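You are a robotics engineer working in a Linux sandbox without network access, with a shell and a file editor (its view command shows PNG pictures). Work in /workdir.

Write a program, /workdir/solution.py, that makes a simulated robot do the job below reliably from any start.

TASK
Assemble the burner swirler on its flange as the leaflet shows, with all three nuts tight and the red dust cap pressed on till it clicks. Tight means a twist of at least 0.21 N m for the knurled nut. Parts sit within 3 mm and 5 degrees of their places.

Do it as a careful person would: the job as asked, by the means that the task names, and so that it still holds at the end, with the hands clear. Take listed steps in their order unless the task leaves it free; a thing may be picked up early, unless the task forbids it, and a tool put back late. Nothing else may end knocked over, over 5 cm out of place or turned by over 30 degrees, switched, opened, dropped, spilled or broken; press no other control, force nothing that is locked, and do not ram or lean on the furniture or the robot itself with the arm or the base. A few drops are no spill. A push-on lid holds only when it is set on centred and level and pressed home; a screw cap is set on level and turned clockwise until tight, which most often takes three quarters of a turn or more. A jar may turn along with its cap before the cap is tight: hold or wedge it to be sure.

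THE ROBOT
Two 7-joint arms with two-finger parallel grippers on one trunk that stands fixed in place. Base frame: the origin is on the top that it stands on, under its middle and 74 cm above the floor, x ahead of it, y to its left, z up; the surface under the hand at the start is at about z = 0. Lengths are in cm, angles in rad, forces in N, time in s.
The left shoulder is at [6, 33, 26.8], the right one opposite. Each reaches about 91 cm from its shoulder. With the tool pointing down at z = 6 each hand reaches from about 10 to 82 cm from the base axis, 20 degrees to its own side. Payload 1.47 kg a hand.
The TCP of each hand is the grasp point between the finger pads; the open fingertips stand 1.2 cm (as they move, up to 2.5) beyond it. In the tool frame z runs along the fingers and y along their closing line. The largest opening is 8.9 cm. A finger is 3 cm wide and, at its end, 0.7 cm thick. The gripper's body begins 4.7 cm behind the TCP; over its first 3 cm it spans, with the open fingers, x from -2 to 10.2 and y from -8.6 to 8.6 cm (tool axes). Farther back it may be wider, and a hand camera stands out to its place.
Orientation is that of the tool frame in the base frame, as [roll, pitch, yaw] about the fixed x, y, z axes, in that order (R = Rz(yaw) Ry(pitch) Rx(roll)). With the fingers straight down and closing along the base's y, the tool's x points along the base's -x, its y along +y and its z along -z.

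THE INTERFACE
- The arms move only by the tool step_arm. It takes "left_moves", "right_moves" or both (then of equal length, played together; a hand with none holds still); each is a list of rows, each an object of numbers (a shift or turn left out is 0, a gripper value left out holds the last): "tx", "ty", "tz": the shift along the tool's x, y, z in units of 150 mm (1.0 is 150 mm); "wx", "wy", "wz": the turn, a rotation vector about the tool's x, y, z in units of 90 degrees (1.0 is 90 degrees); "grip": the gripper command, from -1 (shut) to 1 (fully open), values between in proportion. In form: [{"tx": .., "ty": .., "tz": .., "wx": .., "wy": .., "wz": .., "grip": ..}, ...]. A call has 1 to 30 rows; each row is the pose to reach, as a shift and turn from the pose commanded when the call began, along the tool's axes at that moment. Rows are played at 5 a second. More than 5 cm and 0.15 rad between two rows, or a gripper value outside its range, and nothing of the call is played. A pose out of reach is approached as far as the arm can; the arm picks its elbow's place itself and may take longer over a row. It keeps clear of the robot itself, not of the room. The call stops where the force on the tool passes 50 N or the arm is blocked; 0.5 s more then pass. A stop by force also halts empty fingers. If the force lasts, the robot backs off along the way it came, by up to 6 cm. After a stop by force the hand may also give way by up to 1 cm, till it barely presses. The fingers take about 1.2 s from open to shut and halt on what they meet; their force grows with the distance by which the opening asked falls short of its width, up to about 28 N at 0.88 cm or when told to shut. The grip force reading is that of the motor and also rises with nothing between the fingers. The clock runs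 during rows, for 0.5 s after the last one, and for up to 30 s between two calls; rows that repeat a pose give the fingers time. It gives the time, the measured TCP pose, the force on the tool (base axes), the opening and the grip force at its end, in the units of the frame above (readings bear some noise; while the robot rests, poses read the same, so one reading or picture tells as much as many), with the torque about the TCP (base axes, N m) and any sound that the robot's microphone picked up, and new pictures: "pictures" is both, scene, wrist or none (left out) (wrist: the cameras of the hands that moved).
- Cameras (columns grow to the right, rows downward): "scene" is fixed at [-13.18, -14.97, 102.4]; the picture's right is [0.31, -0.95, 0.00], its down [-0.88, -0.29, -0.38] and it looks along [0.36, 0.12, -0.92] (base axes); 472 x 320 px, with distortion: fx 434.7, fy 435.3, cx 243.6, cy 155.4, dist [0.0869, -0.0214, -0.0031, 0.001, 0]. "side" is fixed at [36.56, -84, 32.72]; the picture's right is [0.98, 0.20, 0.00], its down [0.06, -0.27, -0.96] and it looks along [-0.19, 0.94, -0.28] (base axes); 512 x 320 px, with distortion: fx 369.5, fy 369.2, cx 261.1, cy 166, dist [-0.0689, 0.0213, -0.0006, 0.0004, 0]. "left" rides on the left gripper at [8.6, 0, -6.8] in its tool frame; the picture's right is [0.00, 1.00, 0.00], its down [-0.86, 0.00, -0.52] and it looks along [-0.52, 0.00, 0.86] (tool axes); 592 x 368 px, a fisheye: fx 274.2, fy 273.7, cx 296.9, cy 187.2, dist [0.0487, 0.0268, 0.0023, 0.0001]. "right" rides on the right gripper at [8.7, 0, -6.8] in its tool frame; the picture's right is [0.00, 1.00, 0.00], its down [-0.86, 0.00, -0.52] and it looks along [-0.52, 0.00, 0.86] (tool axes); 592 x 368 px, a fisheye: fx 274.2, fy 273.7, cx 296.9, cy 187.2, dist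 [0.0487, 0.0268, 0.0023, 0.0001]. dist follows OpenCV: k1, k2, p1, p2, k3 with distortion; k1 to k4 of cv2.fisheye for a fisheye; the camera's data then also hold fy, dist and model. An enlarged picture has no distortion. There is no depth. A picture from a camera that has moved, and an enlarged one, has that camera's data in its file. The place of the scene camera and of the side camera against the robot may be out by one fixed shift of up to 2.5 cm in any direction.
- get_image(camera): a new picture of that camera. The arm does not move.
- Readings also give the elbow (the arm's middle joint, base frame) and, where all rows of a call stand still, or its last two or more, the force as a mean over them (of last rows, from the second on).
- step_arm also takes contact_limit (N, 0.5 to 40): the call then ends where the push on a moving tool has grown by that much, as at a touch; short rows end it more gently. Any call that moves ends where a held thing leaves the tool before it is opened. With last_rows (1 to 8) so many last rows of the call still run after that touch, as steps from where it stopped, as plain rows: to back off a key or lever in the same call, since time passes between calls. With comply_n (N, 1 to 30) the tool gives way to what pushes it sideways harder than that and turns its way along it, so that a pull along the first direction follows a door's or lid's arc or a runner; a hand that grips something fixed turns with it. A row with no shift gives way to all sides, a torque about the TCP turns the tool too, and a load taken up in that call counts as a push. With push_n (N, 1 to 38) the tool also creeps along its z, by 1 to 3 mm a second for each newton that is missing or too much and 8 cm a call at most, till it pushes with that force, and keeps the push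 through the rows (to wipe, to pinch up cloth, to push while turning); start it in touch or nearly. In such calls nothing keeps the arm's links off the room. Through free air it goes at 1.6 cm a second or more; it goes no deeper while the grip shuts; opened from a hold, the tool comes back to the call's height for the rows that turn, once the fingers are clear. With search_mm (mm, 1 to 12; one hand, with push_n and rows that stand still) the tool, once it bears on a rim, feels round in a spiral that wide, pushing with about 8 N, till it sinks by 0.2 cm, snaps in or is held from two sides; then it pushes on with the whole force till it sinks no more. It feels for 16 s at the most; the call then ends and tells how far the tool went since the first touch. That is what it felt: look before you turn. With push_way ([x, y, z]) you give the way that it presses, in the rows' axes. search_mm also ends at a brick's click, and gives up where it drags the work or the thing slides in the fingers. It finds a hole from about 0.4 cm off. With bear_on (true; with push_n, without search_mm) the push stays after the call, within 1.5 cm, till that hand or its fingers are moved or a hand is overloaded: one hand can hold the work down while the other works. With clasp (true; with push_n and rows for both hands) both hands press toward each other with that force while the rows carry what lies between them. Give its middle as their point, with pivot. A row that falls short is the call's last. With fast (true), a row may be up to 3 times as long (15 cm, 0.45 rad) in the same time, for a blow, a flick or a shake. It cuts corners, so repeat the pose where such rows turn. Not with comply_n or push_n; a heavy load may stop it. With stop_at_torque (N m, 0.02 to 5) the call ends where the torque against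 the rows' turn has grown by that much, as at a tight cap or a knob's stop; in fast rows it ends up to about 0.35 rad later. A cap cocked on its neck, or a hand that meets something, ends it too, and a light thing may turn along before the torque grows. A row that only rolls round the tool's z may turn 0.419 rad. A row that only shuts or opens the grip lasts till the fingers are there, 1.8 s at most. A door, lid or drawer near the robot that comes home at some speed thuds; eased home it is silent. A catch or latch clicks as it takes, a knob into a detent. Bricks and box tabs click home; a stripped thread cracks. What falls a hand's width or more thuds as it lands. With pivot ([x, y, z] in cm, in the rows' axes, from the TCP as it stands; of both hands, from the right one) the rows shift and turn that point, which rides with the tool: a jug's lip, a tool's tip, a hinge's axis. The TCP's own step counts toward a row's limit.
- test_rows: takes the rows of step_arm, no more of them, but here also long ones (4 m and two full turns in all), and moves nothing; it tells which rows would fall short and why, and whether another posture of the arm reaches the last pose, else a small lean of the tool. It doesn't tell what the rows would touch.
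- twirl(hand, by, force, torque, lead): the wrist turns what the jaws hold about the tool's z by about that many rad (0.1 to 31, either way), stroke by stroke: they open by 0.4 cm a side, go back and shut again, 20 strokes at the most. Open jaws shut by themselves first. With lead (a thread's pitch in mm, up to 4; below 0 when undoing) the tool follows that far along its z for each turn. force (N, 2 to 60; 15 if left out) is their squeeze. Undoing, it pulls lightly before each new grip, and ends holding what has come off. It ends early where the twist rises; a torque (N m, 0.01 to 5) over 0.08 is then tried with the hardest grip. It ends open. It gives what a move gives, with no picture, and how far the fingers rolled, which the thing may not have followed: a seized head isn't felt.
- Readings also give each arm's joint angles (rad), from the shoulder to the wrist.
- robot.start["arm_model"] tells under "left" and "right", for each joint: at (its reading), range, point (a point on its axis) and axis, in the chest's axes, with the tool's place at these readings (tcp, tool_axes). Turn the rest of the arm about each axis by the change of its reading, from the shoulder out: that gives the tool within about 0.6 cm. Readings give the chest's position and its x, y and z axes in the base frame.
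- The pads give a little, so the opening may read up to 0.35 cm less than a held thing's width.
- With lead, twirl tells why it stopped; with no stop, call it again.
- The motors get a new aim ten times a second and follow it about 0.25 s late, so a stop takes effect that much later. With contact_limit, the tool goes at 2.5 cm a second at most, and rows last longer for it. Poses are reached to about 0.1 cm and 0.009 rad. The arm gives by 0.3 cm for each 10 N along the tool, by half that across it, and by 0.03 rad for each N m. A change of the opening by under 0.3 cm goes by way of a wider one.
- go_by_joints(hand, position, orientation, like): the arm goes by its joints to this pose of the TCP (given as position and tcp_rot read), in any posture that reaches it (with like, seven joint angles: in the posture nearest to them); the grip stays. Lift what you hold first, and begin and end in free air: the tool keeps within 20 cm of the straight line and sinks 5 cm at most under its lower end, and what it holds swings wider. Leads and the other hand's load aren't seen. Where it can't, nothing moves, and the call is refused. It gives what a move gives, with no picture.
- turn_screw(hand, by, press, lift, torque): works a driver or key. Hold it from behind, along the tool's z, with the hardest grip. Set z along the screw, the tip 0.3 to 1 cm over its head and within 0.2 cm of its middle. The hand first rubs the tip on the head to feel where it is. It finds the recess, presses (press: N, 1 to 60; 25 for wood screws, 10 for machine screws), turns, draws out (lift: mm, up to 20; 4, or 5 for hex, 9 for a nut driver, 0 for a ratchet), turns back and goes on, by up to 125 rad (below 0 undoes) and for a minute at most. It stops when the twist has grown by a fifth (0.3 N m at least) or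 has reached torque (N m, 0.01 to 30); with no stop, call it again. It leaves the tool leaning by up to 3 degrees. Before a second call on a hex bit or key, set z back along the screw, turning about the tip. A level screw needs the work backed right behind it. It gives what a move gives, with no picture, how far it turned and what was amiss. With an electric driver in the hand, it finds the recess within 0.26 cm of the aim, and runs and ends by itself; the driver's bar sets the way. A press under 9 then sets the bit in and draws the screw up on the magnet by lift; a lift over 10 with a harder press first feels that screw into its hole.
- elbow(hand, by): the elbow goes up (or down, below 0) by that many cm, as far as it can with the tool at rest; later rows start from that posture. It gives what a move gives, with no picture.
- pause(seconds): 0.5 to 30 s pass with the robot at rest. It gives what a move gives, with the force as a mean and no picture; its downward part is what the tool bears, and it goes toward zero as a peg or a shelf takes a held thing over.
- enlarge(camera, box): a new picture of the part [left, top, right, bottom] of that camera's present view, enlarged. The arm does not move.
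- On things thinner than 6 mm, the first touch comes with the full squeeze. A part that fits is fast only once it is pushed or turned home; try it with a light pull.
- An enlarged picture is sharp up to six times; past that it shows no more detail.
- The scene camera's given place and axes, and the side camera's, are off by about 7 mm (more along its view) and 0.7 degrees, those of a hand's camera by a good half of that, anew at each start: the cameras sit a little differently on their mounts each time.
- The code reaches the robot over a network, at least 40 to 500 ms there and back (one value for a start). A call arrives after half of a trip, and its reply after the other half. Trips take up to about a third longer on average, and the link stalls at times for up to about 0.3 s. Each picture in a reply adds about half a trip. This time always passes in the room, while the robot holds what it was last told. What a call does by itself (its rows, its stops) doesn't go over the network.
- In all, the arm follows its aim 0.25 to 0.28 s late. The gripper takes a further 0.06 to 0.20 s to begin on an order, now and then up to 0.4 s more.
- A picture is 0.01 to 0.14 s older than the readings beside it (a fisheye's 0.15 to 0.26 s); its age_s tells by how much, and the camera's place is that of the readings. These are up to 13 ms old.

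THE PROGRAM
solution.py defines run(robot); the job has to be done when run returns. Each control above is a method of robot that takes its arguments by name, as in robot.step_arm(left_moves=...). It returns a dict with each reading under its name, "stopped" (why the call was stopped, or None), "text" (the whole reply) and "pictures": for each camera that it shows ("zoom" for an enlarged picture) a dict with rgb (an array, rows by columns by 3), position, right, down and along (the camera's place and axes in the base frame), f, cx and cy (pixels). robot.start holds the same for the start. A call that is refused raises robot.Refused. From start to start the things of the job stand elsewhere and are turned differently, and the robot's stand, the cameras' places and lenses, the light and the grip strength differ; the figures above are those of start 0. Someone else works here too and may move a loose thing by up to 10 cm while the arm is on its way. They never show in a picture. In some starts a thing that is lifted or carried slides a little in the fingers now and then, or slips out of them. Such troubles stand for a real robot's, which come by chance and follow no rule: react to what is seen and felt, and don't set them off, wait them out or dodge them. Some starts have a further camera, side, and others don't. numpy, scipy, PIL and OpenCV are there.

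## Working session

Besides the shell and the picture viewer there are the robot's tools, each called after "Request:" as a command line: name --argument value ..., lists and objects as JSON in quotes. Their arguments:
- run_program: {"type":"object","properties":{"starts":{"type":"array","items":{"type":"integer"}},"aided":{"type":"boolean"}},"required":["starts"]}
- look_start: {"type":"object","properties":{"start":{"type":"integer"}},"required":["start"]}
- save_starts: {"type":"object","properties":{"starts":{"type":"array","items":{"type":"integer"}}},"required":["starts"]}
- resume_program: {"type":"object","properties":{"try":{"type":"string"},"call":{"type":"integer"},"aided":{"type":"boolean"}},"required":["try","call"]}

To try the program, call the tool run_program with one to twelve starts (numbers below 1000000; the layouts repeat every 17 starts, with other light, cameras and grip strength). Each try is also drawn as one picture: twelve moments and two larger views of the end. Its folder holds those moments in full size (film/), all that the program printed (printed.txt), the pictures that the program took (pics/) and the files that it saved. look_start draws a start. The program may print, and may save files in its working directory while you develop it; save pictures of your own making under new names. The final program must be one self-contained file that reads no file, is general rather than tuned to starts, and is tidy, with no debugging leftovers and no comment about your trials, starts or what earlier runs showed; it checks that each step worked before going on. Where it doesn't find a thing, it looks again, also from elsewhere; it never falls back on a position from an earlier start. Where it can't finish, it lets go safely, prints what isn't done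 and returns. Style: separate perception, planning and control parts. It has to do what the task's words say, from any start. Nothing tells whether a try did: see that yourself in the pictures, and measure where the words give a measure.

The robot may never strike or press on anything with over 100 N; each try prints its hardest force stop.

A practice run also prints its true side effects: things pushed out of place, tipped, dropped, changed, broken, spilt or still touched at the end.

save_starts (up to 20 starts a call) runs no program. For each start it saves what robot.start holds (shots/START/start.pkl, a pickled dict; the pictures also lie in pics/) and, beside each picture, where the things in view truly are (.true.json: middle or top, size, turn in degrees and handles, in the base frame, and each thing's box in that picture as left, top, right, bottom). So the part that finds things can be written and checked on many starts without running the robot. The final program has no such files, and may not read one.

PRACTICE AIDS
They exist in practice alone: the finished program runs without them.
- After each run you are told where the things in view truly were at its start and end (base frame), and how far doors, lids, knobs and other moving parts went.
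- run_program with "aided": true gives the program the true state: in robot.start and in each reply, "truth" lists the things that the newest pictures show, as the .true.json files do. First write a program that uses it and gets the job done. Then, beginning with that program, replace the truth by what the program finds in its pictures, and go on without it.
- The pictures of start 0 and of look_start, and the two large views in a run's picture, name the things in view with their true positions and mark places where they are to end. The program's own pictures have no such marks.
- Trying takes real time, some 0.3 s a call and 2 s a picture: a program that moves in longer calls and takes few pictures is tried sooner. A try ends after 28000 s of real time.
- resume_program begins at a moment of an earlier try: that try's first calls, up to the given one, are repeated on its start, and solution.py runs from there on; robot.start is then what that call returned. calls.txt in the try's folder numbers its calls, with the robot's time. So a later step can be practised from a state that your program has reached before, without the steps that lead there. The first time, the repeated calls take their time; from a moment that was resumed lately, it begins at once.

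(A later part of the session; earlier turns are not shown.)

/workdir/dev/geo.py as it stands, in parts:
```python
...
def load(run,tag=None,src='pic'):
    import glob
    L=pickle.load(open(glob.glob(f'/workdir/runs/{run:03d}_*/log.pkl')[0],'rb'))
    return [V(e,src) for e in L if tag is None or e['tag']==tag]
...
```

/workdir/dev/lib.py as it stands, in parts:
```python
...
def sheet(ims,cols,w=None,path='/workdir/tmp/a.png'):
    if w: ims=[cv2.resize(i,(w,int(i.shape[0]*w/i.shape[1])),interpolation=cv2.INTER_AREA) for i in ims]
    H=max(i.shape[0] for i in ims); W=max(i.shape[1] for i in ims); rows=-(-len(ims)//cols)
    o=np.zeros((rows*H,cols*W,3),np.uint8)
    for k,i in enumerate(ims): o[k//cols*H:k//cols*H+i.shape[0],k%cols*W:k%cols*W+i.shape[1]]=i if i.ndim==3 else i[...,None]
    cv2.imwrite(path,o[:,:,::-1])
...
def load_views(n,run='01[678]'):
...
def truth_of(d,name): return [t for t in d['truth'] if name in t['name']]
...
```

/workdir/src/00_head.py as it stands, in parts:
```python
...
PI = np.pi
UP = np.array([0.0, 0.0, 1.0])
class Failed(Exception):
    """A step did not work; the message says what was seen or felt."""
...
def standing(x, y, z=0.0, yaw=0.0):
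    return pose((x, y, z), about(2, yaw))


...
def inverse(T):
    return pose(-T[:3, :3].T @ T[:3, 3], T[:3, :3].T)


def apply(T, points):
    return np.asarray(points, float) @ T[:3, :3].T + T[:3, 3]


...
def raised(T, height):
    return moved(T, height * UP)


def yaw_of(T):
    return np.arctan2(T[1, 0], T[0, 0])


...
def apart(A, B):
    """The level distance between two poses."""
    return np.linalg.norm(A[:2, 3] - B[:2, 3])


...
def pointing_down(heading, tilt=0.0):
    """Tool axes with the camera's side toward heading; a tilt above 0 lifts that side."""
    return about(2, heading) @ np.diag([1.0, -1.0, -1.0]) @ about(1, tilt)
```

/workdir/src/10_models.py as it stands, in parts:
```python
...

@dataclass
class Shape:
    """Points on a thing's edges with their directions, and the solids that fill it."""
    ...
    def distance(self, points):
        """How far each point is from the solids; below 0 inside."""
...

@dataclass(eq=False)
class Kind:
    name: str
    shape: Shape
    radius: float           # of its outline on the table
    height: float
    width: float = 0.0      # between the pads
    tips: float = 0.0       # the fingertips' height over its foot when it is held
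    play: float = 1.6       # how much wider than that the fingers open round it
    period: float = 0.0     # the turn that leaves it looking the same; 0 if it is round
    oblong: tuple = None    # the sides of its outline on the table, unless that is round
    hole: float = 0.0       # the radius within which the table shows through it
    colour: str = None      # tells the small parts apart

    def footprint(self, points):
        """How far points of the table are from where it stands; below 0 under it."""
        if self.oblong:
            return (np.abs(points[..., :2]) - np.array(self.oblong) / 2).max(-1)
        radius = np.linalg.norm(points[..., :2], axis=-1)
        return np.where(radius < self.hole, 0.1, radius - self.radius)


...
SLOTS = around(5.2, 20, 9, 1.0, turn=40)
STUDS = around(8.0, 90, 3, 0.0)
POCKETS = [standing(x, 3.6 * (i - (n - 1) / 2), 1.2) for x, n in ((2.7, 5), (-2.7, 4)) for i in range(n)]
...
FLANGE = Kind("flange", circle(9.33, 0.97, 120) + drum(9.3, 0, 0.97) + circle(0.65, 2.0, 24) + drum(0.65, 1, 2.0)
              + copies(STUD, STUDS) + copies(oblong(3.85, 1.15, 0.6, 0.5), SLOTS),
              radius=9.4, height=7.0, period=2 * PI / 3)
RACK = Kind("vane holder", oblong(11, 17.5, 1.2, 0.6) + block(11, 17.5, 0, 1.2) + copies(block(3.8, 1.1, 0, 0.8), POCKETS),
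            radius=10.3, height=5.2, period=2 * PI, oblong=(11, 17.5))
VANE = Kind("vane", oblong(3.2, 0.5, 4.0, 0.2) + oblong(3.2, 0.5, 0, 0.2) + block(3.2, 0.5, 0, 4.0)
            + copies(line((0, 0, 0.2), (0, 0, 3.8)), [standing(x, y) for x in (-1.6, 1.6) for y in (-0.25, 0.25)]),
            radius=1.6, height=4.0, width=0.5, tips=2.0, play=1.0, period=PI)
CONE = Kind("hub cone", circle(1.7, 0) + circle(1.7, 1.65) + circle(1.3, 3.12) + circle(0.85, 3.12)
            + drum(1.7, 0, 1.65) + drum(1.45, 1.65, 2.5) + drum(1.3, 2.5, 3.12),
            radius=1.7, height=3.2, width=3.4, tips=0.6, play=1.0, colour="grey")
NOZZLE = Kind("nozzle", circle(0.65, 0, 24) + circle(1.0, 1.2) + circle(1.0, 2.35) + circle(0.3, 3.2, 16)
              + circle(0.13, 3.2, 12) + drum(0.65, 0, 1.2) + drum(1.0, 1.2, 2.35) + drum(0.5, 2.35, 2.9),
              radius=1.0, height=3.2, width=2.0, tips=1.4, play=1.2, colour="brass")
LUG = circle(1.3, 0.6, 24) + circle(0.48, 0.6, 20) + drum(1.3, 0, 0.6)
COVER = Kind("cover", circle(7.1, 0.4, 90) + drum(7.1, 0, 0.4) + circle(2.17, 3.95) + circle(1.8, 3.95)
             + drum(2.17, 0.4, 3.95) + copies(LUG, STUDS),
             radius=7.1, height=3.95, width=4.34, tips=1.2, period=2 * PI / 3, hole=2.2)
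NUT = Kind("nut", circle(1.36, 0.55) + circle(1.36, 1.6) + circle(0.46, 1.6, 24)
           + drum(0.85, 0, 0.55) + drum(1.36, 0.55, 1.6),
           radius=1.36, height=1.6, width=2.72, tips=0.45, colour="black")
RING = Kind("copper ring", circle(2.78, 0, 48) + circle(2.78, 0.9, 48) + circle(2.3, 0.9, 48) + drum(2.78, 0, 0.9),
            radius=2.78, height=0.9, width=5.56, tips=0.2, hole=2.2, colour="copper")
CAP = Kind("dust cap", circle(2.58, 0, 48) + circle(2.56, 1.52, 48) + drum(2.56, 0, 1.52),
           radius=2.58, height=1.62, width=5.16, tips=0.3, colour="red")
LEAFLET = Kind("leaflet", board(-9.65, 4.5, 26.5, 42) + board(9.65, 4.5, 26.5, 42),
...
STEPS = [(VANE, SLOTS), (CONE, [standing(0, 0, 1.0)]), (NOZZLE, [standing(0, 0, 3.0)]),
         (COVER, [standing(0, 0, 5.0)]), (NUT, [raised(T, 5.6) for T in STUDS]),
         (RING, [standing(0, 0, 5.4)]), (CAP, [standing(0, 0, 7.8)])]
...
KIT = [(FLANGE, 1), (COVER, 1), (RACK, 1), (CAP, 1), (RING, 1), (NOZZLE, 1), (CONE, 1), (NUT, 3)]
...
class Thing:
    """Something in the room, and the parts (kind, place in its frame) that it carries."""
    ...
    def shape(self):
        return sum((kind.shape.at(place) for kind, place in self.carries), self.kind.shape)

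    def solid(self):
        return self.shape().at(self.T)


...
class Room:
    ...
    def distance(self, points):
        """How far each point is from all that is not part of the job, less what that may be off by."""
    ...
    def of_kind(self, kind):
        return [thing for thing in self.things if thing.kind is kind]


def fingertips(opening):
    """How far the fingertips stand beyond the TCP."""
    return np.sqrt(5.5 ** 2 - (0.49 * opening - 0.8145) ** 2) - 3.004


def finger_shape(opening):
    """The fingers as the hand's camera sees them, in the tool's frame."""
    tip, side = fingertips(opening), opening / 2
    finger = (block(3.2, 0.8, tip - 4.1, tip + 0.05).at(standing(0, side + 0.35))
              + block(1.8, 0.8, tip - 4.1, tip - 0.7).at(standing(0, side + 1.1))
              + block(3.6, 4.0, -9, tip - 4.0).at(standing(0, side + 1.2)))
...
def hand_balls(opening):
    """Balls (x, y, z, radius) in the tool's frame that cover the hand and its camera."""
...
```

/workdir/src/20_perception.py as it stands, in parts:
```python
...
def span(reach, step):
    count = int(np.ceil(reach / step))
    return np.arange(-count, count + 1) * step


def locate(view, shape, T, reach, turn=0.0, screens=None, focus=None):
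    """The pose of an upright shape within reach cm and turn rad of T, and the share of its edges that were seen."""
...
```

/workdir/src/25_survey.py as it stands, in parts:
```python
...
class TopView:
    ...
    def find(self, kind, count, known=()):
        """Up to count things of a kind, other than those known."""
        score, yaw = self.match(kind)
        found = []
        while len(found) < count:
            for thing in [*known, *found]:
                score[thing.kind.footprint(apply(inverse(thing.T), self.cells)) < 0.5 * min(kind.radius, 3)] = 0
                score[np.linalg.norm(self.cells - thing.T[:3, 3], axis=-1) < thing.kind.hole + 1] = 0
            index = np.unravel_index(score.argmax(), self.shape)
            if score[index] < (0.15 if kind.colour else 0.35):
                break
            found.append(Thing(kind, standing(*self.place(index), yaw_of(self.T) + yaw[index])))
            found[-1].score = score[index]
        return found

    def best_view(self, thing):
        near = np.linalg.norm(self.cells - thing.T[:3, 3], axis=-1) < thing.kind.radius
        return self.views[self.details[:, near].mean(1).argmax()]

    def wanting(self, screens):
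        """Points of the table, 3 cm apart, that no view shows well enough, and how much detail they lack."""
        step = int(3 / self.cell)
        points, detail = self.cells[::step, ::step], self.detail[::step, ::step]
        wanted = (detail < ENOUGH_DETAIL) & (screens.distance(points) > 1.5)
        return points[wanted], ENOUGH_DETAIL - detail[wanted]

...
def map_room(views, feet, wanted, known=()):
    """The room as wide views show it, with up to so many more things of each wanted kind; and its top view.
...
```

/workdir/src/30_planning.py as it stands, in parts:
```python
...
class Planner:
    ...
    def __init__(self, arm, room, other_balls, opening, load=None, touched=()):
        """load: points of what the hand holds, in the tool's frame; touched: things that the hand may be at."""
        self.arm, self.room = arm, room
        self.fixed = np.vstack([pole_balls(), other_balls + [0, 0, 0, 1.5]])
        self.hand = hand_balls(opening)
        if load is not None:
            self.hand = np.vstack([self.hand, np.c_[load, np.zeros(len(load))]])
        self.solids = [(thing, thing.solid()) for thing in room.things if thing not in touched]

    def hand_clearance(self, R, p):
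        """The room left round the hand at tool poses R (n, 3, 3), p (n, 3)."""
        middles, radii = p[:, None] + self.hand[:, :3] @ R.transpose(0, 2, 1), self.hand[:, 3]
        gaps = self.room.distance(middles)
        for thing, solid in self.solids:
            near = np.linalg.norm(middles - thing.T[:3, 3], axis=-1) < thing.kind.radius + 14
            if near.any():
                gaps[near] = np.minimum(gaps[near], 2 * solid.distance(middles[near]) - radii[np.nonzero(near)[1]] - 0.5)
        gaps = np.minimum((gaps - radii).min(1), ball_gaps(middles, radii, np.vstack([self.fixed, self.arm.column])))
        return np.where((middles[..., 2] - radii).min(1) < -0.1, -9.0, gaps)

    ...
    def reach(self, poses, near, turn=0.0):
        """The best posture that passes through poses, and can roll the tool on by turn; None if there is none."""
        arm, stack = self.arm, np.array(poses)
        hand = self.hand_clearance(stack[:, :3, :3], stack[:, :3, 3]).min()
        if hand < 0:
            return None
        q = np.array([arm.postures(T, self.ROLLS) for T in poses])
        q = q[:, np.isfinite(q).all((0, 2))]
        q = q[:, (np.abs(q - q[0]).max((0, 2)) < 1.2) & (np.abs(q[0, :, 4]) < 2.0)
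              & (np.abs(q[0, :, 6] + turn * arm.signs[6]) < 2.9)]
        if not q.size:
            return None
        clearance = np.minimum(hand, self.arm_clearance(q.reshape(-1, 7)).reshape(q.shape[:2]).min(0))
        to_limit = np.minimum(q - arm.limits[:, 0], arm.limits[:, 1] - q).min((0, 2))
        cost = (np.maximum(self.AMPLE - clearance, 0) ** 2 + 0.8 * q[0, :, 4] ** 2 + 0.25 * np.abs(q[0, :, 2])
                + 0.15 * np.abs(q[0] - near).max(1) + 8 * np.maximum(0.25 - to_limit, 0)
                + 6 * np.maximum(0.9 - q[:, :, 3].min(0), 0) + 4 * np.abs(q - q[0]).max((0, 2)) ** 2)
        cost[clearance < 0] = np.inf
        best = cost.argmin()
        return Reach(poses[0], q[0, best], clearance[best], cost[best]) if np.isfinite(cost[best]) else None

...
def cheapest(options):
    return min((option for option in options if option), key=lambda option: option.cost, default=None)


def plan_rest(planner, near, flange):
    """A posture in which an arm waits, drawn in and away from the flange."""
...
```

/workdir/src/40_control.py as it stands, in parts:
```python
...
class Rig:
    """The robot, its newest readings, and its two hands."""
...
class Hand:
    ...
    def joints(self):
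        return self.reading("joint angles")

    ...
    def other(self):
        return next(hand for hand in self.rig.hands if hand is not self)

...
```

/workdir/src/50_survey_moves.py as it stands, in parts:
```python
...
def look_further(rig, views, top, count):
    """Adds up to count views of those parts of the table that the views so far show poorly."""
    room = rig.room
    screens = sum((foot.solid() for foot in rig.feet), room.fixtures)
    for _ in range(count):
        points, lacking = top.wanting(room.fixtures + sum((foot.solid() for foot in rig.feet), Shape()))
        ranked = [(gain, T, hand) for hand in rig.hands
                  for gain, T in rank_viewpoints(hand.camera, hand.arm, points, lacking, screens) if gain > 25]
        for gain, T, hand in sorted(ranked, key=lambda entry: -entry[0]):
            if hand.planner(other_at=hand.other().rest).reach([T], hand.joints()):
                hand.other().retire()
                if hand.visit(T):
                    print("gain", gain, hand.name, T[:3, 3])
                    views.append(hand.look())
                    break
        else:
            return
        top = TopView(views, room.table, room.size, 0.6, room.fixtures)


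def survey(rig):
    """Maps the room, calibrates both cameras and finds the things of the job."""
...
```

```bash
cd /workdir && grep -h -E "^(go|servo|move|pause)" runs/007_start15/printed.txt | cut -c1-100 | head -40
```

```text
go         t=3.7 p=[35.0, -30.02, 25.03] rot=[-3.141, -0.001, -0.001] F=[-0.1, 0.1, -0.9] M=[0.03, 0
go         t=9.6 p=[40.32, 47.01, 11.97] rot=[3.138, 0.002, -0.279] F=[-0.1, 0.0, -0.1] M=[0.03, 0.0
servo      t=10.8 p=[40.24, 47.15, 5.83] rot=[-3.14, 0.0, -0.279] F=[0.7, -0.7, 0.0] M=[-0.01, 0.03,
servo      t=11.7 p=[40.31, 46.97, 5.86] rot=[-3.138, -0.002, -0.277] F=[-0.5, -0.5, 0.3] M=[0.02, -
servo      t=12.7 p=[40.31, 46.97, 5.86] rot=[-3.138, -0.002, -0.277] F=[-0.4, 0.2, 0.7] M=[0.02, 0.
move       t=15.3 p=[40.55, 46.94, 16.12] rot=[3.138, 0.002, -0.286] F=[0.3, -1.1, -1.2] M=[0.05, -0
go         t=17.5 p=[38.22, 12.0, 18.0] rot=[3.141, 0.002, -0.255] F=[-0.5, -0.1, 0.4] M=[-0.01, 0.0
servo      t=18.9 p=[38.25, 12.06, 7.26] rot=[3.141, 0.0, -0.253] F=[0.3, 0.7, -0.5] M=[-0.02, 0.02,
servo      t=19.8 p=[38.2, 12.1, 7.12] rot=[3.141, 0.002, -0.253] F=[0.6, 0.4, -1.7] M=[0.02, -0.03,
servo      t=20.8 p=[38.23, 12.07, 7.11] rot=[-3.141, -0.003, -0.247] F=[-0.6, -0.2, -0.2] M=[0.01, 
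pause      t=22.0 p=[38.26, 12.01, 7.17] rot=[-3.141, -0.003, -0.247] F=[0.6, 0.3, -0.7] M=[0.02, 0.
pause      t=25.5 p=[38.29, 11.95, 6.25] rot=[-3.14, -0.003, -0.247] F=[0.5, 2.0, 0.2] M=[0.09, -0.0
move       t=27.9 p=[38.14, 12.04, 14.04] rot=[3.14, -0.005, -0.257] F=[0.5, -0.1, 0.1] M=[0.01, 0.0
go         t=31.5 p=[39.27, 43.59, 12.01] rot=[3.14, 0.0, -0.278] F=[0.5, -0.2, 0.1] M=[0.02, -0.01,
servo      t=32.7 p=[39.5, 43.36, 5.97] rot=[3.14, 0.002, -0.278] F=[0.0, 1.2, 0.3] M=[-0.04, 0.01, 
servo      t=33.6 p=[39.26, 43.54, 5.82] rot=[3.14, 0.002, -0.278] F=[-0.1, 0.5, 0.0] M=[-0.01, 0.0,
servo      t=34.7 p=[39.26, 43.48, 5.81] rot=[-3.136, -0.003, -0.283] F=[0.5, 0.2, -0.3] M=[0.01, 0.
move       t=37.3 p=[39.44, 43.66, 16.13] rot=[3.14, 0.0, -0.282] F=[0.1, 0.1, -0.5] M=[0.01, 0.02, 
go         t=40.0 p=[40.25, 14.93, 17.98] rot=[-3.14, -0.001, 0.44] F=[-0.2, 0.2, -1.1] M=[0.01, -0.
servo      t=41.3 p=[40.18, 14.88, 7.08] rot=[-3.14, -0.001, 0.45] F=[0.7, -0.8, -1.1] M=[-0.01, 0.0
servo      t=42.2 p=[40.27, 15.02, 7.15] rot=[3.136, 0.003, 0.45] F=[0.5, 0.6, -0.9] M=[0.0, -0.02, 
servo      t=43.2 p=[40.24, 15.01, 7.22] rot=[-3.14, -0.002, 0.442] F=[-0.5, 0.0, -0.9] M=[0.01, -0.
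pause      t=44.4 p=[40.24, 15.02, 7.21] rot=[-3.14, -0.002, 0.442] F=[-0.6, 0.2, -0.4] M=[0.0, 0.01
pause      t=48.4 p=[40.25, 14.98, 5.62] rot=[-3.136, -0.002, 0.443] F=[0.1, 3.2, 0.4] M=[0.1, -0.01
move       t=51.0 p=[40.32, 15.02, 14.12] rot=[-3.14, -0.002, 0.452] F=[-0.4, -0.3, 0.8] M=[0.03, 0.
go         t=55.0 p=[38.27, 40.16, 11.99] rot=[3.138, -0.002, -0.277] F=[0.3, 0.9, 0.4] M=[-0.03, 0.
servo      t=56.2 p=[38.31, 40.06, 5.7] rot=[-3.14, 0.007, -0.278] F=[-0.3, -0.5, -0.5] M=[0.01, -0.
servo      t=57.1 p=[38.22, 40.05, 5.98] rot=[-3.136, -0.004, -0.286] F=[0.2, 0.4, 0.5] M=[-0.02, -0
servo      t=58.1 p=[38.37, 40.17, 5.89] rot=[3.138, -0.005, -0.277] F=[0.3, -0.3, 0.1] M=[0.03, 0.0
move       t=61.1 p=[38.4, 39.94, 16.08] rot=[3.14, 0.0, -0.276] F=[0.6, 0.2, -0.4] M=[-0.05, -0.01,
go         t=63.2 p=[39.92, 18.46, 18.01] rot=[-3.138, 0.0, -1.998] F=[0.2, 0.0, -1.1] M=[-0.01, 0.0
servo      t=64.6 p=[39.98, 18.47, 7.32] rot=[3.14, -0.002, -1.995] F=[0.2, 1.6, -0.3] M=[-0.02, 0.0
servo      t=65.5 p=[39.82, 18.52, 7.04] rot=[3.138, -0.002, -1.995] F=[0.1, 0.3, -0.8] M=[-0.02, 0.
servo      t=66.5 p=[39.96, 18.5, 7.17] rot=[-3.135, 0.002, -2.003] F=[-0.8, -0.4, -1.0] M=[0.01, 0.
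pause      t=67.7 p=[39.91, 18.5, 7.26] rot=[-3.136, 0.001, -2.004] F=[-1.2, 0.6, -1.3] M=[-0.02, 0.
pause      t=71.5 p=[39.86, 18.57, 5.67] rot=[3.14, -0.002, -1.995] F=[0.1, 0.1, 0.6] M=[-0.06, 0.02
move       t=74.1 p=[39.67, 18.44, 14.07] rot=[-3.136, 0.002, -2.002] F=[0.2, 0.7, 0.2] M=[-0.03, 0.
go         t=77.9 p=[37.43, 36.67, 12.0] rot=[3.136, -0.003, -0.279] F=[0.3, 1.1, -0.3] M=[0.03, 0.0
servo      t=79.0 p=[37.28, 36.5, 6.07] rot=[-3.134, 0.005, -0.281] F=[0.2, -0.5, 0.7] M=[-0.01, -0.
servo      t=79.9 p=[37.29, 36.58, 5.77] rot=[3.14, 0.002, -0.281] F=[1.2, 0.3, 0.5] M=[-0.01, 0.01,
```

```bash
cd /workdir && sed -n '/^def run/,$p' runs/010_start15/solution.py | cut -c1-220; head -30 runs/010_start15/printed.txt | cut -c1-200; sed -n '/^def run/,$p' runs/015_start15/solution.py | cut -c1-220
```

```text
def run(robot):
    b=X(robot)
    try:
        h='right'
        S=pol(8,FY+np.pi/2+2*np.pi/3)
        b.g(h,0)
        for tq in (0.2,0.3,0.3,0.4):
            rows=[dict(wz=0.04*(k+1)/(np.pi/2)) for k in range(20)]
            r=b.take(robot.step_arm(right_moves=rows,stop_at_torque=tq)); b.say(h,'tight %.2f'%tq,r); print(r['text'][-300:].replace('\n',' | '))
            b.say(h,'pause',b.take(robot.pause(seconds=1))); print(b.last.get('right_mean force'))
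            b.g(h,3.5); b.g(h,0)
        b.g(h,3.5)
        b.rel(h,[*S,16],b.pose(h)[1])
        b.go(h,[16.6,11.8,14],0)
        c=b.find(h,'nut',[16.6,11.8])
        b.go(h,[30,-29.3,12],0); b.wait(h); b.look(h,[35.4,-29.3,1],5,'cap')
        b.go(h,[35.4,-29.3,10],1.5); b.wait(h); b.look(h,[35.4,-29.3,1],5,'cap')
        b.go(h,[35.4,-29.3,10],-1.5); b.wait(h); b.look(h,[35.4,-29.3,1],5,'cap')
    finally: b.save()
grip       t=595.2 p=[29.48, 21.82, 8.85] rot=[-3.14, 0.002, 1.122] F=[0.3, 0.3, 0.1] M=[-0.02, -0.02, 0.03] w=2.78 gf=21.8 None []
tight 0.20 t=596.4 p=[29.48, 21.82, 8.84] rot=[-3.14, 0.001, 1.084] F=[-0.1, -0.7, 0.4] M=[-0.01, 0.01, -0.1] w=2.78 gf=21.7 stopped in row 3 (right hand): the torque grew by the amount asked; the com
 [11.66, -13.08, 48.18] | right joints allow a turn about the tool's z of: [3.491, -3.665] | chest position: [-0.01, -0.01, 26.8] | chest axes: [[1.0, 0.0, 0.0], [0.0, 1.0, 0.0], [0.0, 0.0, 1.0]] | st
pause      t=598.2 p=[29.48, 21.82, 8.84] rot=[-3.14, 0.002, 1.086] F=[-1.3, 1.1, -0.3] M=[-0.04, -0.02, 0.04] w=2.78 gf=21.8 None []
[0.06, -0.03, -0.02]
grip       t=599.5 p=[29.48, 21.82, 8.84] rot=[-3.14, 0.002, 1.086] F=[0.5, -0.7, 0.2] M=[0.01, -0.01, -0.03] w=3.48 gf=0.0 None []
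grip       t=600.8 p=[29.48, 21.82, 8.84] rot=[3.142, 0.002, 1.086] F=[-0.5, 0.2, 0.6] M=[-0.02, -0.06, 0.02] w=2.75 gf=21.7 None []
tight 0.30 t=607.6 p=[29.49, 21.84, 8.82] rot=[3.138, 0.004, 0.29] F=[-0.3, -2.6, -0.2] M=[-0.02, 0.05, 0.14] w=2.75 gf=21.6 None []
75 | right_finger_force: 21.6 | right_joint angles: [1.449, 0.606, -0.344, 1.649, 0.241, 0.934, 0.726] | right_elbow: [10.12, -12.56, 47.97] | right joints allow a turn about the tool's z of: [2.618, 
pause      t=609.3 p=[29.5, 21.83, 8.82] rot=[3.138, 0.003, 0.286] F=[-0.5, -4.2, 1.3] M=[-0.04, 0.02, 0.07] w=2.75 gf=22.0 None []
[0.08, -3.34, 0.67]
grip       t=610.4 p=[29.44, 21.86, 8.84] rot=[3.138, 0.003, 0.286] F=[0.7, -0.7, 0.1] M=[0.0, 0.0, 0.0] w=3.5 gf=0.1 None []
grip       t=611.8 p=[29.46, 21.81, 8.83] rot=[3.136, 0.005, 0.288] F=[0.3, -1.3, 0.6] M=[-0.11, 0.03, 0.03] w=2.76 gf=22.1 None []
tight 0.30 t=617.7 p=[29.43, 21.82, 8.82] rot=[3.138, 0.002, -0.508] F=[0.6, 0.7, -0.2] M=[-0.03, 0.04, 0.19] w=2.76 gf=21.8 None []
: 2.76 | right_finger_force: 21.8 | right_joint angles: [1.574, 0.639, -0.503, 1.648, 0.363, 0.953, 1.45] | right_elbow: [8.35, -11.6, 47.76] | right joints allow a turn about the tool's z of: [1.92, 
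pause      t=619.4 p=[29.44, 21.82, 8.82] rot=[3.138, 0.004, -0.511] F=[-0.9, -0.1, 0.5] M=[-0.12, -0.05, 0.13] w=2.76 gf=22.0 None []
[0.14, 0.73, 0.37]
grip       t=620.5 p=[29.44, 21.81, 8.81] rot=[3.138, 0.004, -0.511] F=[0.6, 0.8, -0.1] M=[0.01, 0.0, 0.0] w=3.45 gf=0.1 None []
grip       t=621.9 p=[29.43, 21.82, 8.82] rot=[3.14, 0.003, -0.51] F=[-1.4, -1.0, 0.8] M=[0.04, -0.03, 0.0] w=2.75 gf=21.7 None []
tight 0.40 t=628.2 p=[29.46, 21.82, 8.85] rot=[3.138, 0.002, -1.306] F=[0.2, 0.0, 0.1] M=[0.01, 0.03, 0.15] w=2.75 gf=21.9 None []
2.75 | right_finger_force: 21.9 | right_joint angles: [1.693, 0.686, -0.66, 1.641, 0.489, 0.986, 2.173] | right_elbow: [6.44, -11.04, 46.91] | right joints allow a turn about the tool's z of: [1.047, 
pause      t=629.9 p=[29.46, 21.82, 8.85] rot=[3.138, 0.002, -1.309] F=[-0.6, -0.2, 1.3] M=[-0.03, 0.12, 0.04] w=2.75 gf=21.6 None []
[-0.18, -0.12, 0.32]
grip       t=631.6 p=[29.46, 21.82, 8.84] rot=[3.138, 0.002, -1.318] F=[0.5, 0.8, -0.6] M=[-0.03, 0.0, 0.0] w=3.5 gf=0.2 None []
grip       t=632.9 p=[29.46, 21.82, 8.84] rot=[3.138, 0.002, -1.318] F=[0.6, 0.8, -0.2] M=[-0.01, 0.11, -0.03] w=2.78 gf=21.6 None []
grip       t=634.0 p=[29.46, 21.82, 8.84] rot=[3.138, 0.002, -1.318] F=[-1.1, -0.3, 0.2] M=[0.02, 0.01, 0.04] w=3.5 gf=0.1 None []
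move       t=635.2 p=[29.48, 21.83, 16.06] rot=[3.138, 0.002, -1.318] F=[-0.2, -0.9, -1.0] M=[-0.03, 0.0, 0.0] w=3.5 gf=0.0 None []
go         t=637.1 p=[16.6, 11.72, 14.05] rot=[-3.136, 0.0, 0.003] F=[0.9, -0.4, -0.2] M=[-0.03, 0.01, -0.03] w=3.5 gf=0.1 None []
pause      t=638.3 p=[16.64, 11.76, 14.04] rot=[-3.138, 0.0, 0.0] F=[-0.2, -0.1, 0.0] M=[-0.02, -0.03, 0.03] w=3.5 gf=0.1 None []
found nut [16.561 11.718] 1.202845007215267
def run(robot):
    b=X(robot)
    try:
        h='right'
        def see(c):
            b.wait(h); p=b.pic(h); v=V(b.log[-1],'tcp'); im=v.rect(c,12,1.5,0.1,cal=CAL15[h]).astype(float)
            m=im[...,0]>1.8*im[...,2]; yy,xx=np.nonzero(m); c=np.array([c[0]-12+xx.mean()*.1,c[1]+12-yy.mean()*.1]); print('cap',c,[t['centre'] for t in b.log[-1]['truth'] if 'cap' in t['name']]); return c
        c=np.array([34.8,-29.22])
        b.go(h,[*c,12],0); see(c); b.g(h,6.8); see(c)
        for z in (10,8,6.5,5.2):
            b.rel(h,[*c,z]); d=see(c)
        d=see(d); b.rel(h,[*d,6]); c=b.find(h,'cap',d); b.rel(h,[*c,5.2])
        z=0.3+tip(5.16)
        b.rel(h,[*c,z],step=.5,contact_limit=5); b.wait(h); b.look(h,[*c,1],5,'pre'); b.g(h,0); b.rel(h,[*c,20])
        b.go(h,[*F,17],np.radians(30)); b.wait(h); b.look(h,[*F,10],7,'capheld')
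        b.servo(h,np.array([*F,z+9.6]),down(np.radians(30))); b.wait(h); b.look(h,[*F,9],5,'capheld')
        print('want',z+7.5)
        b.rel(h,[*F,z+7.3],down(np.radians(30)),step=.3,tag='insert',contact_limit=6); b.wait(h); b.look(h,[*F,8],5,'capheld')
        for i in range(12):
            r=b.take(robot.step_arm(right_moves=[dict(tz=0.2/15)]*2)); b.say(h,'press',r)
            if r[h+'_force'][2]>35: break
        b.look(h,[*F,8],5,'capheld')
        b.leave(h,7); b.wait(h); b.look(h,[*F,7],5,'capon')
    finally: b.save()
```

```bash
cd /workdir && df -h . | tail -1; ls runs/020_start16/pics | head -5; python3 - <<'E'
import re
def sub(path,a,b,n=1):
    s=open(path).read(); assert a in s,(path,a); open(path,'w').write(s.replace(a,b,n))
M='src/10_models.py'
sub(M,'''    period: float = 0.0 ''','''    entry: float = 0.0      # how far over its place on the flange it starts to go in or on
    period: float = 0.0 ''')
sub(M,"tips=2.0, play=1.0, period=PI","tips=2.0, play=1.0, entry=0.6, period=PI")
sub(M,"tips=0.6, play=1.0, colour","tips=0.6, play=1.0, entry=1.0, colour")
sub(M,"tips=1.4, play=1.2, colour","tips=1.4, play=1.2, entry=1.15, colour")
sub(M,"tips=1.2, period","tips=1.2, entry=2.0, period")
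sub(M,"tips=0.45, colour","tips=0.45, entry=0.55, colour")
sub(M,"tips=0.2, hole","tips=0.2, entry=3.5, hole")
sub(M,"tips=0.3, colour","tips=0.3, entry=1.1, colour")
sub(M,"(NUT, [raised(T, 5.6) for T in STUDS])","(NUT, [raised(T, 6.45) for T in STUDS])")
sub(M,'''@dataclass
class Room:''','''@dataclass(eq=False)
class Spot:
    """Where a part stands or is to stand: a place in a thing's frame. A loose part is its own thing."""
    thing: Thing
    place: np.ndarray = field(default_factory=pose)

    def pose(self):
        return self.thing.T @ self.place


@dataclass
class Room:''')
sub(M,'''        return [thing for thing in self.things if thing.kind is kind]
''','''        return [thing for thing in self.things if thing.kind is kind]

    def supply(self, kind):
        """The spots of the parts of a kind that are still to be fitted."""
        return ([Spot(thing) for thing in self.of_kind(kind)]
                + [Spot(rack, place) for rack in self.of_kind(RACK) for held, place in rack.carries if held is kind])

    def remove(self, spot):
        if spot.thing.kind in (RACK, FLANGE):
            spot.thing.carries = [entry for entry in spot.thing.carries if entry[1] is not spot.place]
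        else:
            self.things.remove(spot.thing)
''')
P='src/30_planning.py'
sub(P,'''[(thing, thing.solid()) for thing in room.things if thing not in touched]''','''[(thing, thing.solid(), thing in touched) for thing in room.things]''')
sub(P,'''        for thing, solid in self.solids:
            near = np.linalg.norm(middles - thing.T[:3, 3], axis=-1) < thing.kind.radius + 14
            if near.any():
                gaps[near] = np.minimum(gaps[near], 2 * solid.distance(middles[near]) - radii[np.nonzero(near)[1]] - 0.5)
        gaps = np.minimum((gaps - radii).min(1), ball_gaps''','''        for thing, solid, touched in self.solids:
            near = (np.linalg.norm(middles - thing.T[:3, 3], axis=-1) < thing.kind.radius + 14) & (radii >= 0.1 * touched)
            if near.any():
                gap = solid.distance(middles[near]) - radii[np.nonzero(near)[1]]
                gaps[near] = np.minimum(gaps[near], 10 * gap + 1.5 if touched else 2 * gap - 0.5)
        gaps = np.minimum(gaps.min(1), ball_gaps''')
sub(P,"gaps = self.room.distance(middles)\n","gaps = self.room.distance(middles) - radii\n")
sub(P,"and can roll the tool on by turn;","and can roll the tool by turn either way;")
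sub(P,"(np.abs(q[0, :, 6] + turn * arm.signs[6]) < 2.9)","(np.abs(q[0, :, 6]) < 2.9 - 1.15 * turn)")
S='src/25_survey.py'
sub(S,"            found[-1].score = score[index]\n","")
sub(S,'''    def wanting(self''','''    def orient(self, thing):
        """Finds how a thing that is not round is turned; of turns that look alike, the least is taken."""
        kind, view = thing.kind, self.best_view(thing)
        starts, turn = ((0, PI), 0.12) if kind.oblong else ((0,), kind.period / 2)
        thing.T = max((locate(view, thing.shape(), thing.T @ standing(0, 0, 0, yaw), 1.2, turn) for yaw in starts),
                      key=lambda fit: fit[1])[0]

    def wanting(self''')
sub('src/50_survey_moves.py','''                    print("gain", gain, hand.name, T[:3, 3])\n''','')
E
cat > src/35_grasps.py <<'E'


# ======================================================================
# Planning: which hand holds a part, and how
# ======================================================================

TILTS = np.radians([0, 12, 20, 28, 36])
OVER_FLANGE = 11.5      # the height of a part's foot when it is brought over the flange


@dataclass
class Visit:
    """How a hand comes down to a spot: the tool's pose in the spot's frame, and the posture rise cm over that."""
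    spot: Spot
    grasp: np.ndarray
    rise: float
    q: np.ndarray
    cost: float

    def tool(self, height=0.0):
        return raised(self.spot.pose() @ self.grasp, height)


def turns_of(kind):
    """The turns about its axis after which a part is as it was."""
    return [standing(0, 0, 0, yaw) for yaw in np.arange(0, 2 * PI - 0.01, kind.period or PI / 8)]


def grasp_of(kind, tilt=0.0):
    """The tool's pose in a part's frame. A tilted finger holds a low part near its lower corner."""
    R, slope = pointing_down(0, tilt), abs(np.sin(tilt)) + 1e-9
    offset = np.clip(1.55 - (kind.tips - 0.2) / slope, 0, 1.0)
    tip = max(kind.tips, 0.2 + (1.55 - offset) * slope) * UP + np.sign(tilt) * offset * R[:, 0]
    return pose(tip - fingertips(kind.width) * R[:, 2], R)


def plan_visit(planner, near, spot, grasps, rise, turn=0.0):
    """The cheapest way to come down to a spot with one of the grasps; None if there is none."""
    options = []
    for grasp in grasps:
        T = spot.pose() @ grasp
        reach = planner.reach([raised(T, rise), raised(T, rise / 2), T], near, turn)
        if reach:
            options.append(Visit(spot, grasp, rise, reach.q, reach.cost + 0.01 * apart(T, pose(planner.arm.shoulder))))
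    return cheapest(options)


def plan_pick(hand, kind, spots, grasp):
    return cheapest(plan_visit(hand.planner(kind.width + kind.play, touched=[spot.thing], other_at=hand.other().rest),
                               hand.joints(), spot, [turn @ grasp for turn in turns_of(kind)], kind.height - kind.tips + 5)
                    for spot in spots)


def plan_put(hand, load, spots):
    """load: the part, with its pose in the tool's frame."""
    kind, grasp = load.kind, inverse(load.T)
    return cheapest(plan_visit(hand.planner(kind.width + RELEASE, load, [spot.thing], hand.other().rest), hand.joints(),
                               spot, [turn @ grasp for turn in turns_of(kind)], OVER_FLANGE - spot.pose()[2, 3])
                    for spot in spots)


def plan_transfer(hands, kind, sources, seats):
    """The hand, and its visits to a source and to a seat, that move one part most safely. Tilting costs extra."""
    best, lowest = None, np.inf
    sides = np.arange(4) * PI / 6 if kind is COVER else [0.0]
    for tilt in sorted({*TILTS, *-TILTS}, key=abs):
        for hand in hands:
            extra = 14 * abs(tilt) + 0.5 * (np.abs(hand.other().joints() - hand.other().rest).max() > 0.2)
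            for side in sides:
                grasp = standing(0, 0, 0, side) @ grasp_of(kind, tilt)
                pick = extra < lowest and plan_pick(hand, kind, sources, grasp)
                put = pick and extra + pick.cost < lowest and plan_put(hand, Thing(kind, inverse(grasp)), seats)
                if put and extra + pick.cost + put.cost < lowest:
                    best, lowest = (hand, pick, put), extra + pick.cost + put.cost
    if not best:
        raise Failed(f"no hand can bring the {kind.name} to its place")
    return best


def plan_strokes(hands, spot):
    """The hand, its visit to a nut in the middle of a stroke, and how far it can roll from there either way."""
    grasp = grasp_of(NUT)
    for turn in (1.64, 1.2, 0.8, 0.4):
        options = []
        for hand in hands:
            planner = hand.planner(NUT.width + RELEASE, touched=[spot.thing], other_at=hand.other().rest)
            grasps = []
            for middle in turns_of(NUT):
                sweep = np.array([spot.pose() @ middle @ standing(0, 0, 0, yaw) @ grasp for yaw in span(turn, turn / 12)])
                if planner.hand_clearance(sweep[:, :3, :3], sweep[:, :3, 3]).min() > 1.2:
                    grasps.append(middle @ grasp)
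            visit = plan_visit(planner, hand.joints(), spot, grasps, 7.0, turn)
            if visit and visit.cost < (5 if turn > 0.5 else np.inf):
                options.append((visit.cost + 0.5 * abs(visit.q[6]), hand, visit))
        if options:
            return *min(options, key=lambda option: option[0])[1:], turn
    raise Failed("no hand can turn a nut on that stud")
E
sed -i 's/^TILTS = np.radians(\[0, 12, 20, 28, 36\])/TILTS = np.radians([0, 12, 20, 28, 36])\nRELEASE = 0.8           # how much wider than a part the fingers open to let it go/' src/35_grasps.py
cat > dev/t_plan.py <<'E'
from lib import *
class FakeRobot: pass
def rig_for(n,run='01[678]'):
    d,cams,arms,views=load_views(n,run)
    r=FakeRobot(); r.start=d['start']; rig=Rig(r)
    views=[v for v in views if v.tag!='cal']
    rig.room,top=map_room(views,rig.feet,KIT)
    room=rig.room
    for rack in room.of_kind(RACK): rack.carries=[(VANE,p) for p in POCKETS]
    for t in room.things:
        if t.kind.period: top.orient(t)
    return d,rig
if __name__=='__main__':
  for n in map(int,sys.argv[1:]):
    d,rig=rig_for(n); room=rig.room; F=room.of_kind(FLANGE)[0]
    for h in rig.hands: h.rest=plan_rest(h.planner(alone=True),h.joints(),F).q
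    tv=[t for t in d['truth'] if 'vane' in t['name']]
    ev=max(min(np.linalg.norm(s.pose()[:2,3]-t['centre'][:2]) for s in room.supply(VANE)) for t in tv) if tv and room.supply(VANE) else -1
    tc=truth_of(d,'cover'); ec=(np.degrees(yaw_of(room.of_kind(COVER)[0].T))-tc[0]['turn']+60)%120-60 if tc and room.of_kind(COVER) else -99
    out=['%d vane err %.1f cover yaw %.0f'%(n,ev,ec)]; t0=time.time()
    for kind,places in STEPS:
        seats=[Spot(F,p) for p in places]; s=kind.name.split()[-1]+':'
        while seats:
            try: hand,pick,put=plan_transfer(rig.hands,kind,room.supply(kind),seats)
            except Failed as e: s+=' FAIL(%d)'%len(room.supply(kind)); seats.pop(); continue
            tilt=np.degrees(np.arcsin(pick.grasp[2,0]))
            s+=' %s%s'%(hand.name[0],'%+.0f'%tilt if abs(tilt)>1 else '')+('(%.0f,%.0f)'%(pick.cost,put.cost) if max(pick.cost,put.cost)>2.5 else '')
            room.remove(pick.spot); seats.remove(put.spot); F.carries.append((kind,put.spot.place))
            if kind is NUT:
                try: h,v,turn=plan_strokes(rig.hands,Spot(F,raised(put.spot.place,-0.85))); s+='[%s%.1f c%.0f]'%(h.name[0],turn,v.cost)
                except Failed: s+='[FAIL]'
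        out.append(s)
    print(' '.join(out),'%.0fs'%(time.time()-t0),flush=True)
E
cd dev && python3 -c "
from lib import *
d=survey(3); print(d['truth'][0])"; (OMP_NUM_THREADS=1 python3 t_plan.py 0 1 2 3 4 5 6 7 8 > ../tmp/p1.txt 2>&1 & OMP_NUM_THREADS=1 python3 t_plan.py 9 10 11 12 13 14 15 16 > ../tmp/p2.txt 2>&1; wait); cat ../tmp/p1.txt ../tmp/p2.txt
```

```text
/dev/vda        252G  2.3G   79G   3% /
000_left.json
000_left.png
000_right.json
000_right.png
000_scene.json
{'name': 'burner flange', 'centre': [30.4, 15.8, 3.5], 'size': [18.8, 18.8, 7.0], 'yaw': -82.0, 'tilt': 0, 'foot_top_z': [0.0, 7.0]}
Traceback (most recent call last):
  File "/workdir/dev/t_plan.py", line 19, in <module>
    tc=truth_of(d,'cover'); ec=(np.degrees(yaw_of(room.of_kind(COVER)[0].T))-tc[0]['turn']+60)%120-60 if tc and room.of_kind(COVER) else -99
                                                                             ~~~~~^^^^^^^^
KeyError: 'turn'
Traceback (most recent call last):
  File "/workdir/dev/t_plan.py", line 19, in <module>
    tc=truth_of(d,'cover'); ec=(np.degrees(yaw_of(room.of_kind(COVER)[0].T))-tc[0]['turn']+60)%120-60 if tc and room.of_kind(COVER) else -99
                                                                             ~~~~~^^^^^^^^
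KeyError: 'turn'
```

```bash
cd /workdir/dev && sed -i "s/tc\[0\]\['turn'\]/tc[0]['yaw']/" t_plan.py; (OMP_NUM_THREADS=1 python3 t_plan.py 0 1 2 3 4 5 6 7 8 > ../tmp/p1.txt 2>&1 & OMP_NUM_THREADS=1 python3 t_plan.py 9 10 11 12 13 14 15 16 > ../tmp/p2.txt 2>&1; wait); cat ../tmp/p1.txt ../tmp/p2.txt
```

```text
0 vane err 0.3 cover yaw 0 vane: r r r(2,3) r(4,4) l+12(3,2) r-20 l-20(3,1) r-20(4,2) l+36 cone: r(1,3) nozzle: l+12(3,1) cover: l nut: r(4,1)[r1.6 c1] r+20(3,1)[r1.6 c1] r-28(7,1)[r1.2 c2] ring: l-28(5,1) cap: r-12(4,1) 10s
1 vane err 0.2 cover yaw 0 vane: l l l l l(1,4) l(1,5) l+12(1,3) l(1,6) l+12(1,3) cone: l nozzle: r cover: l nut: l[l1.6 c1] l(3,1)[r1.6 c1] l-12(4,1)[r1.6 c1] ring: l cap: r+12 8s
2 vane err 0.7 cover yaw 0 vane: l l(3,2) l-12 l+12 l-12 l(4,4) l+20 l+12(3,3) l-20(1,3) cone: l-20(4,2) nozzle: l-20 cover: r nut: r[l1.6 c1] l-12[l1.6 c1] l-28(6,1)[l1.6 c4] ring: l cap: r 12s
3 vane err 0.3 cover yaw -1 vane: l l r l l l r-12 l+12 l-12(2,3) cone: l nozzle: l-20(4,1) cover: r nut: r[l1.6 c1] l[l1.6 c1] r[r1.6 c1] ring: l+12(4,1) cap: r 7s
4 vane err 0.6 cover yaw 0 vane: l(3,1) l(3,2) r(4,1) l+12 l+12 l-20 l+12(3,3) l+28 l-12(3,5) cone: l(2,3) nozzle: FAIL(1) cover: l nut: l[l1.6 c1] r[r1.6 c1] r[r1.6 c1] ring: l cap: r(3,1) 10s
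5 vane err 0.3 cover yaw -0 vane: l(3,1) l(3,1) l-12 l-12 l+12 l-12(3,2) l-12(3,2) l-12(3,3) l-12(3,4) cone: l nozzle: l cover: r nut: r[l1.6 c1] r(3,1)[r1.6 c1] r(4,1)[l1.6 c1] ring: l-20 cap: r+20(3,1) 9s
6 vane err 0.6 cover yaw -0 vane: l l l l l l(2,5) l+12(1,3) l-12(2,3) l+12(2,3) cone: l(3,2) nozzle: l cover: r nut: r+12[r1.6 c1] l-12(4,1)[l1.6 c1] l-36(9,1)[r1.6 c1] ring: l cap: l(3,1) 8s
7 vane err 0.5 cover yaw 0 vane: l(4,2) l+12(3,2) r-20 l-20 l-12(3,3) l-20(3,2) l-28 l-20(3,3) l-20(3,9) cone: l(1,3) nozzle: l(2,3) cover: r nut: l[l1.6 c1] r-20(3,1)[r1.6 c1] r-28(4,1)[FAIL] ring: l(3,2) cap: r(4,1) 11s
8 vane err 0.5 cover yaw 1 vane: l l l l l r+12 l+12 l-12(1,3) l+12(2,4) cone: l nozzle: r cover: r nut: l[r1.6 c1] r+12[r1.6 c1] l-20(4,1)[r1.6 c1] ring: l cap: l(3,1) 7s
9 vane err 0.8 cover yaw 0 vane: l l l(1,3) l(1,3) l-12 l(2,5) l+12(1,3) l-12(1,3) l(2,6) cone: l nozzle: l cover: r nut: r[r1.6 c1] r(3,1)[l1.6 c1] l+20[r1.6 c1] ring: l cap: l-28(3,1) 8s
10 vane err 31.4 cover yaw 1 vane: l-12 l+20 l+28 l+28 l+36 l+36(6,5) FAIL(3) FAIL(3) FAIL(3) cone: l nozzle: l cover: l nut: l[r1.6 c1] FAIL(0) FAIL(0) ring: l cap: r 6s
11 vane err 0.4 cover yaw 0 vane: l l l l l l+12 l+12(1,3) l+12(2,3) l+12(2,3) cone: l nozzle: FAIL(1) cover: l nut: l[l1.6 c1] l(4,1)[r1.6 c1] r(6,1)[r1.6 c1] ring: l-12(4,1) cap: l(4,1) 9s
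12 vane err 0.9 cover yaw 0 vane: r r(3,1) l+12 l+12 l-12(3,2) r-20 l-20(3,1) l-20(3,2) l-28 cone: l nozzle: FAIL(1) cover: r nut: l[l1.6 c1] l(3,1)[r1.6 c1] r+20(3,1)[r1.6 c1] ring: l cap: l+12(4,0) 9s
13 vane err 0.5 cover yaw -1 vane: l l l l l(2,4) l-12 l+12(1,3) l-12(2,3) l+12(1,3) cone: l nozzle: l cover: r nut: l[l1.6 c1] l-12[r1.6 c1] r+20[r1.6 c1] ring: l-20 cap: r 8s
14 vane err 0.8 cover yaw -0 vane: l l(3,3) l+12 l(4,4) l-20 l+12(2,4) l-28 l-20(2,3) l+20(2,9) cone: l(2,4) nozzle: l(1,3) cover: r(3,1) nut: r[r1.6 c1] l[l1.6 c1] l-12(2,3)[FAIL] ring: l-20(4,1) cap: r-20(4,1) 11s
15 vane err 0.6 cover yaw 0 vane: l l l l l-12 l-12 l-12 l+12(1,3) l+12(2,4) cone: l nozzle: l cover: l nut: r[l1.6 c1] r[r1.6 c1] r[r1.6 c1] ring: l cap: r 7s
16 vane err 0.6 cover yaw -0 vane: r l r l r r-12 l-12 l+12(1,3) l-12(1,3) cone: r nozzle: FAIL(1) cover: l(3,1) nut: l[l1.6 c1] r-20[r1.6 c1] FAIL(1) ring: l cap: l+12(3,1) 8s
```

```bash
cd /workdir/dev && cat > t2.py <<'E'
from t_plan import *
def topmap(rig,n):
    room=rig.room; S=4; im=np.full((170*S,200*S,3),255,np.uint8)
    xs,ys=np.meshgrid(np.arange(170*S)/-S+120,np.arange(200*S)/-S+120,indexing='ij')
    P=np.stack([xs,ys,0*xs+0.3],-1)[::2,::2]
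    up=lambda m: cv2.resize(m.astype(np.uint8),im.shape[1::-1],interpolation=0)>0
    im[up(room.distance(P)<-0.7)]=(150,150,150)
    for t in room.things+rig.feet: im[up(t.solid().distance(P)<0)]={'nozzle':(200,160,0),'nut':(0,0,0),'dust cap':(255,0,0),'flange':(0,0,200)}.get(t.kind.name,(0,150,0))
    cv2.putText(im,str(n),(10,40),0,1.2,(0,0,0),2); return im
ims=[]
for n in (4,11,12,16,7,14):
    d,rig=rig_for(n); ims.append(topmap(rig,n)); print(n,[(t.kind.name,t.T[:2,3].round(0).tolist()) for t in rig.room.things if t.kind in(FLANGE,NOZZLE,NUT)], rig.room.distance(rig.room.of_kind(NOZZLE)[0].T[:3,3][None]))
sheet(ims,3,520)
F=Thing(FLANGE,pose(),[(VANE,p) for p in SLOTS[:0]+SLOTS[1:]])
for k in range(3):
    F.carries=[(VANE,p) for i,p in enumerate(SLOTS) if i!=k]
    b=hand_balls(1.3); T=SLOTS[k]@grasp_of(VANE); g=F.solid().distance(apply(T,b[:,:3]))-b[:,3]; i=g.argsort()[:3]; print(k,g[i],b[i])
E
python3 t2.py
```

```text
4 [('flange', [27.0, 17.0]), ('nozzle', [46.0, 65.0]), ('nut', [41.0, -20.0]), ('nut', [27.0, -5.0]), ('nut', [21.0, -2.0])] [0.98]
11 [('flange', [34.0, 17.0]), ('nozzle', [78.0, 34.0]), ('nut', [4.0, 9.0]), ('nut', [-4.0, -15.0]), ('nut', [11.0, -12.0])] [1.32]
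12 [('flange', [24.0, 10.0]), ('nozzle', [46.0, 54.0]), ('nut', [21.0, -35.0]), ('nut', [21.0, -22.0]), ('nut', [28.0, -12.0])] [1.41]
16 [('flange', [26.0, 10.0]), ('nozzle', [71.0, 27.0]), ('nut', [-6.0, -15.0]), ('nut', [-9.0, 3.0]), ('nut', [5.0, 19.0])] [1.23]
7 [('flange', [24.0, 17.0]), ('nozzle', [29.0, 63.0]), ('nut', [9.0, -20.0]), ('nut', [15.0, -27.0]), ('nut', [5.0, -12.0])] [10.43]
14 [('flange', [26.0, 21.0]), ('nozzle', [36.0, 37.0]), ('nut', [30.0, -15.0]), ('nut', [39.0, -7.0]), ('nut', [49.0, -12.0])] [8.49]
0 [-0.06  0.42  0.71] [[ 0.   -1.4   0.99  0.8 ]
 [ 0.   -1.4  -0.51  0.8 ]
 [ 0.   -1.    2.07  0.42]]
1 [-0.06  0.42  0.71] [[ 0.   -1.4   0.99  0.8 ]
 [ 0.   -1.4  -0.51  0.8 ]
 [ 0.   -1.    2.07  0.42]]
2 [-0.06 -0.01  0.31] [[ 0.   -1.4   0.99  0.8 ]
 [ 0.    1.85 -2.81  1.8 ]
 [ 0.    1.4   0.99  0.8 ]]
```

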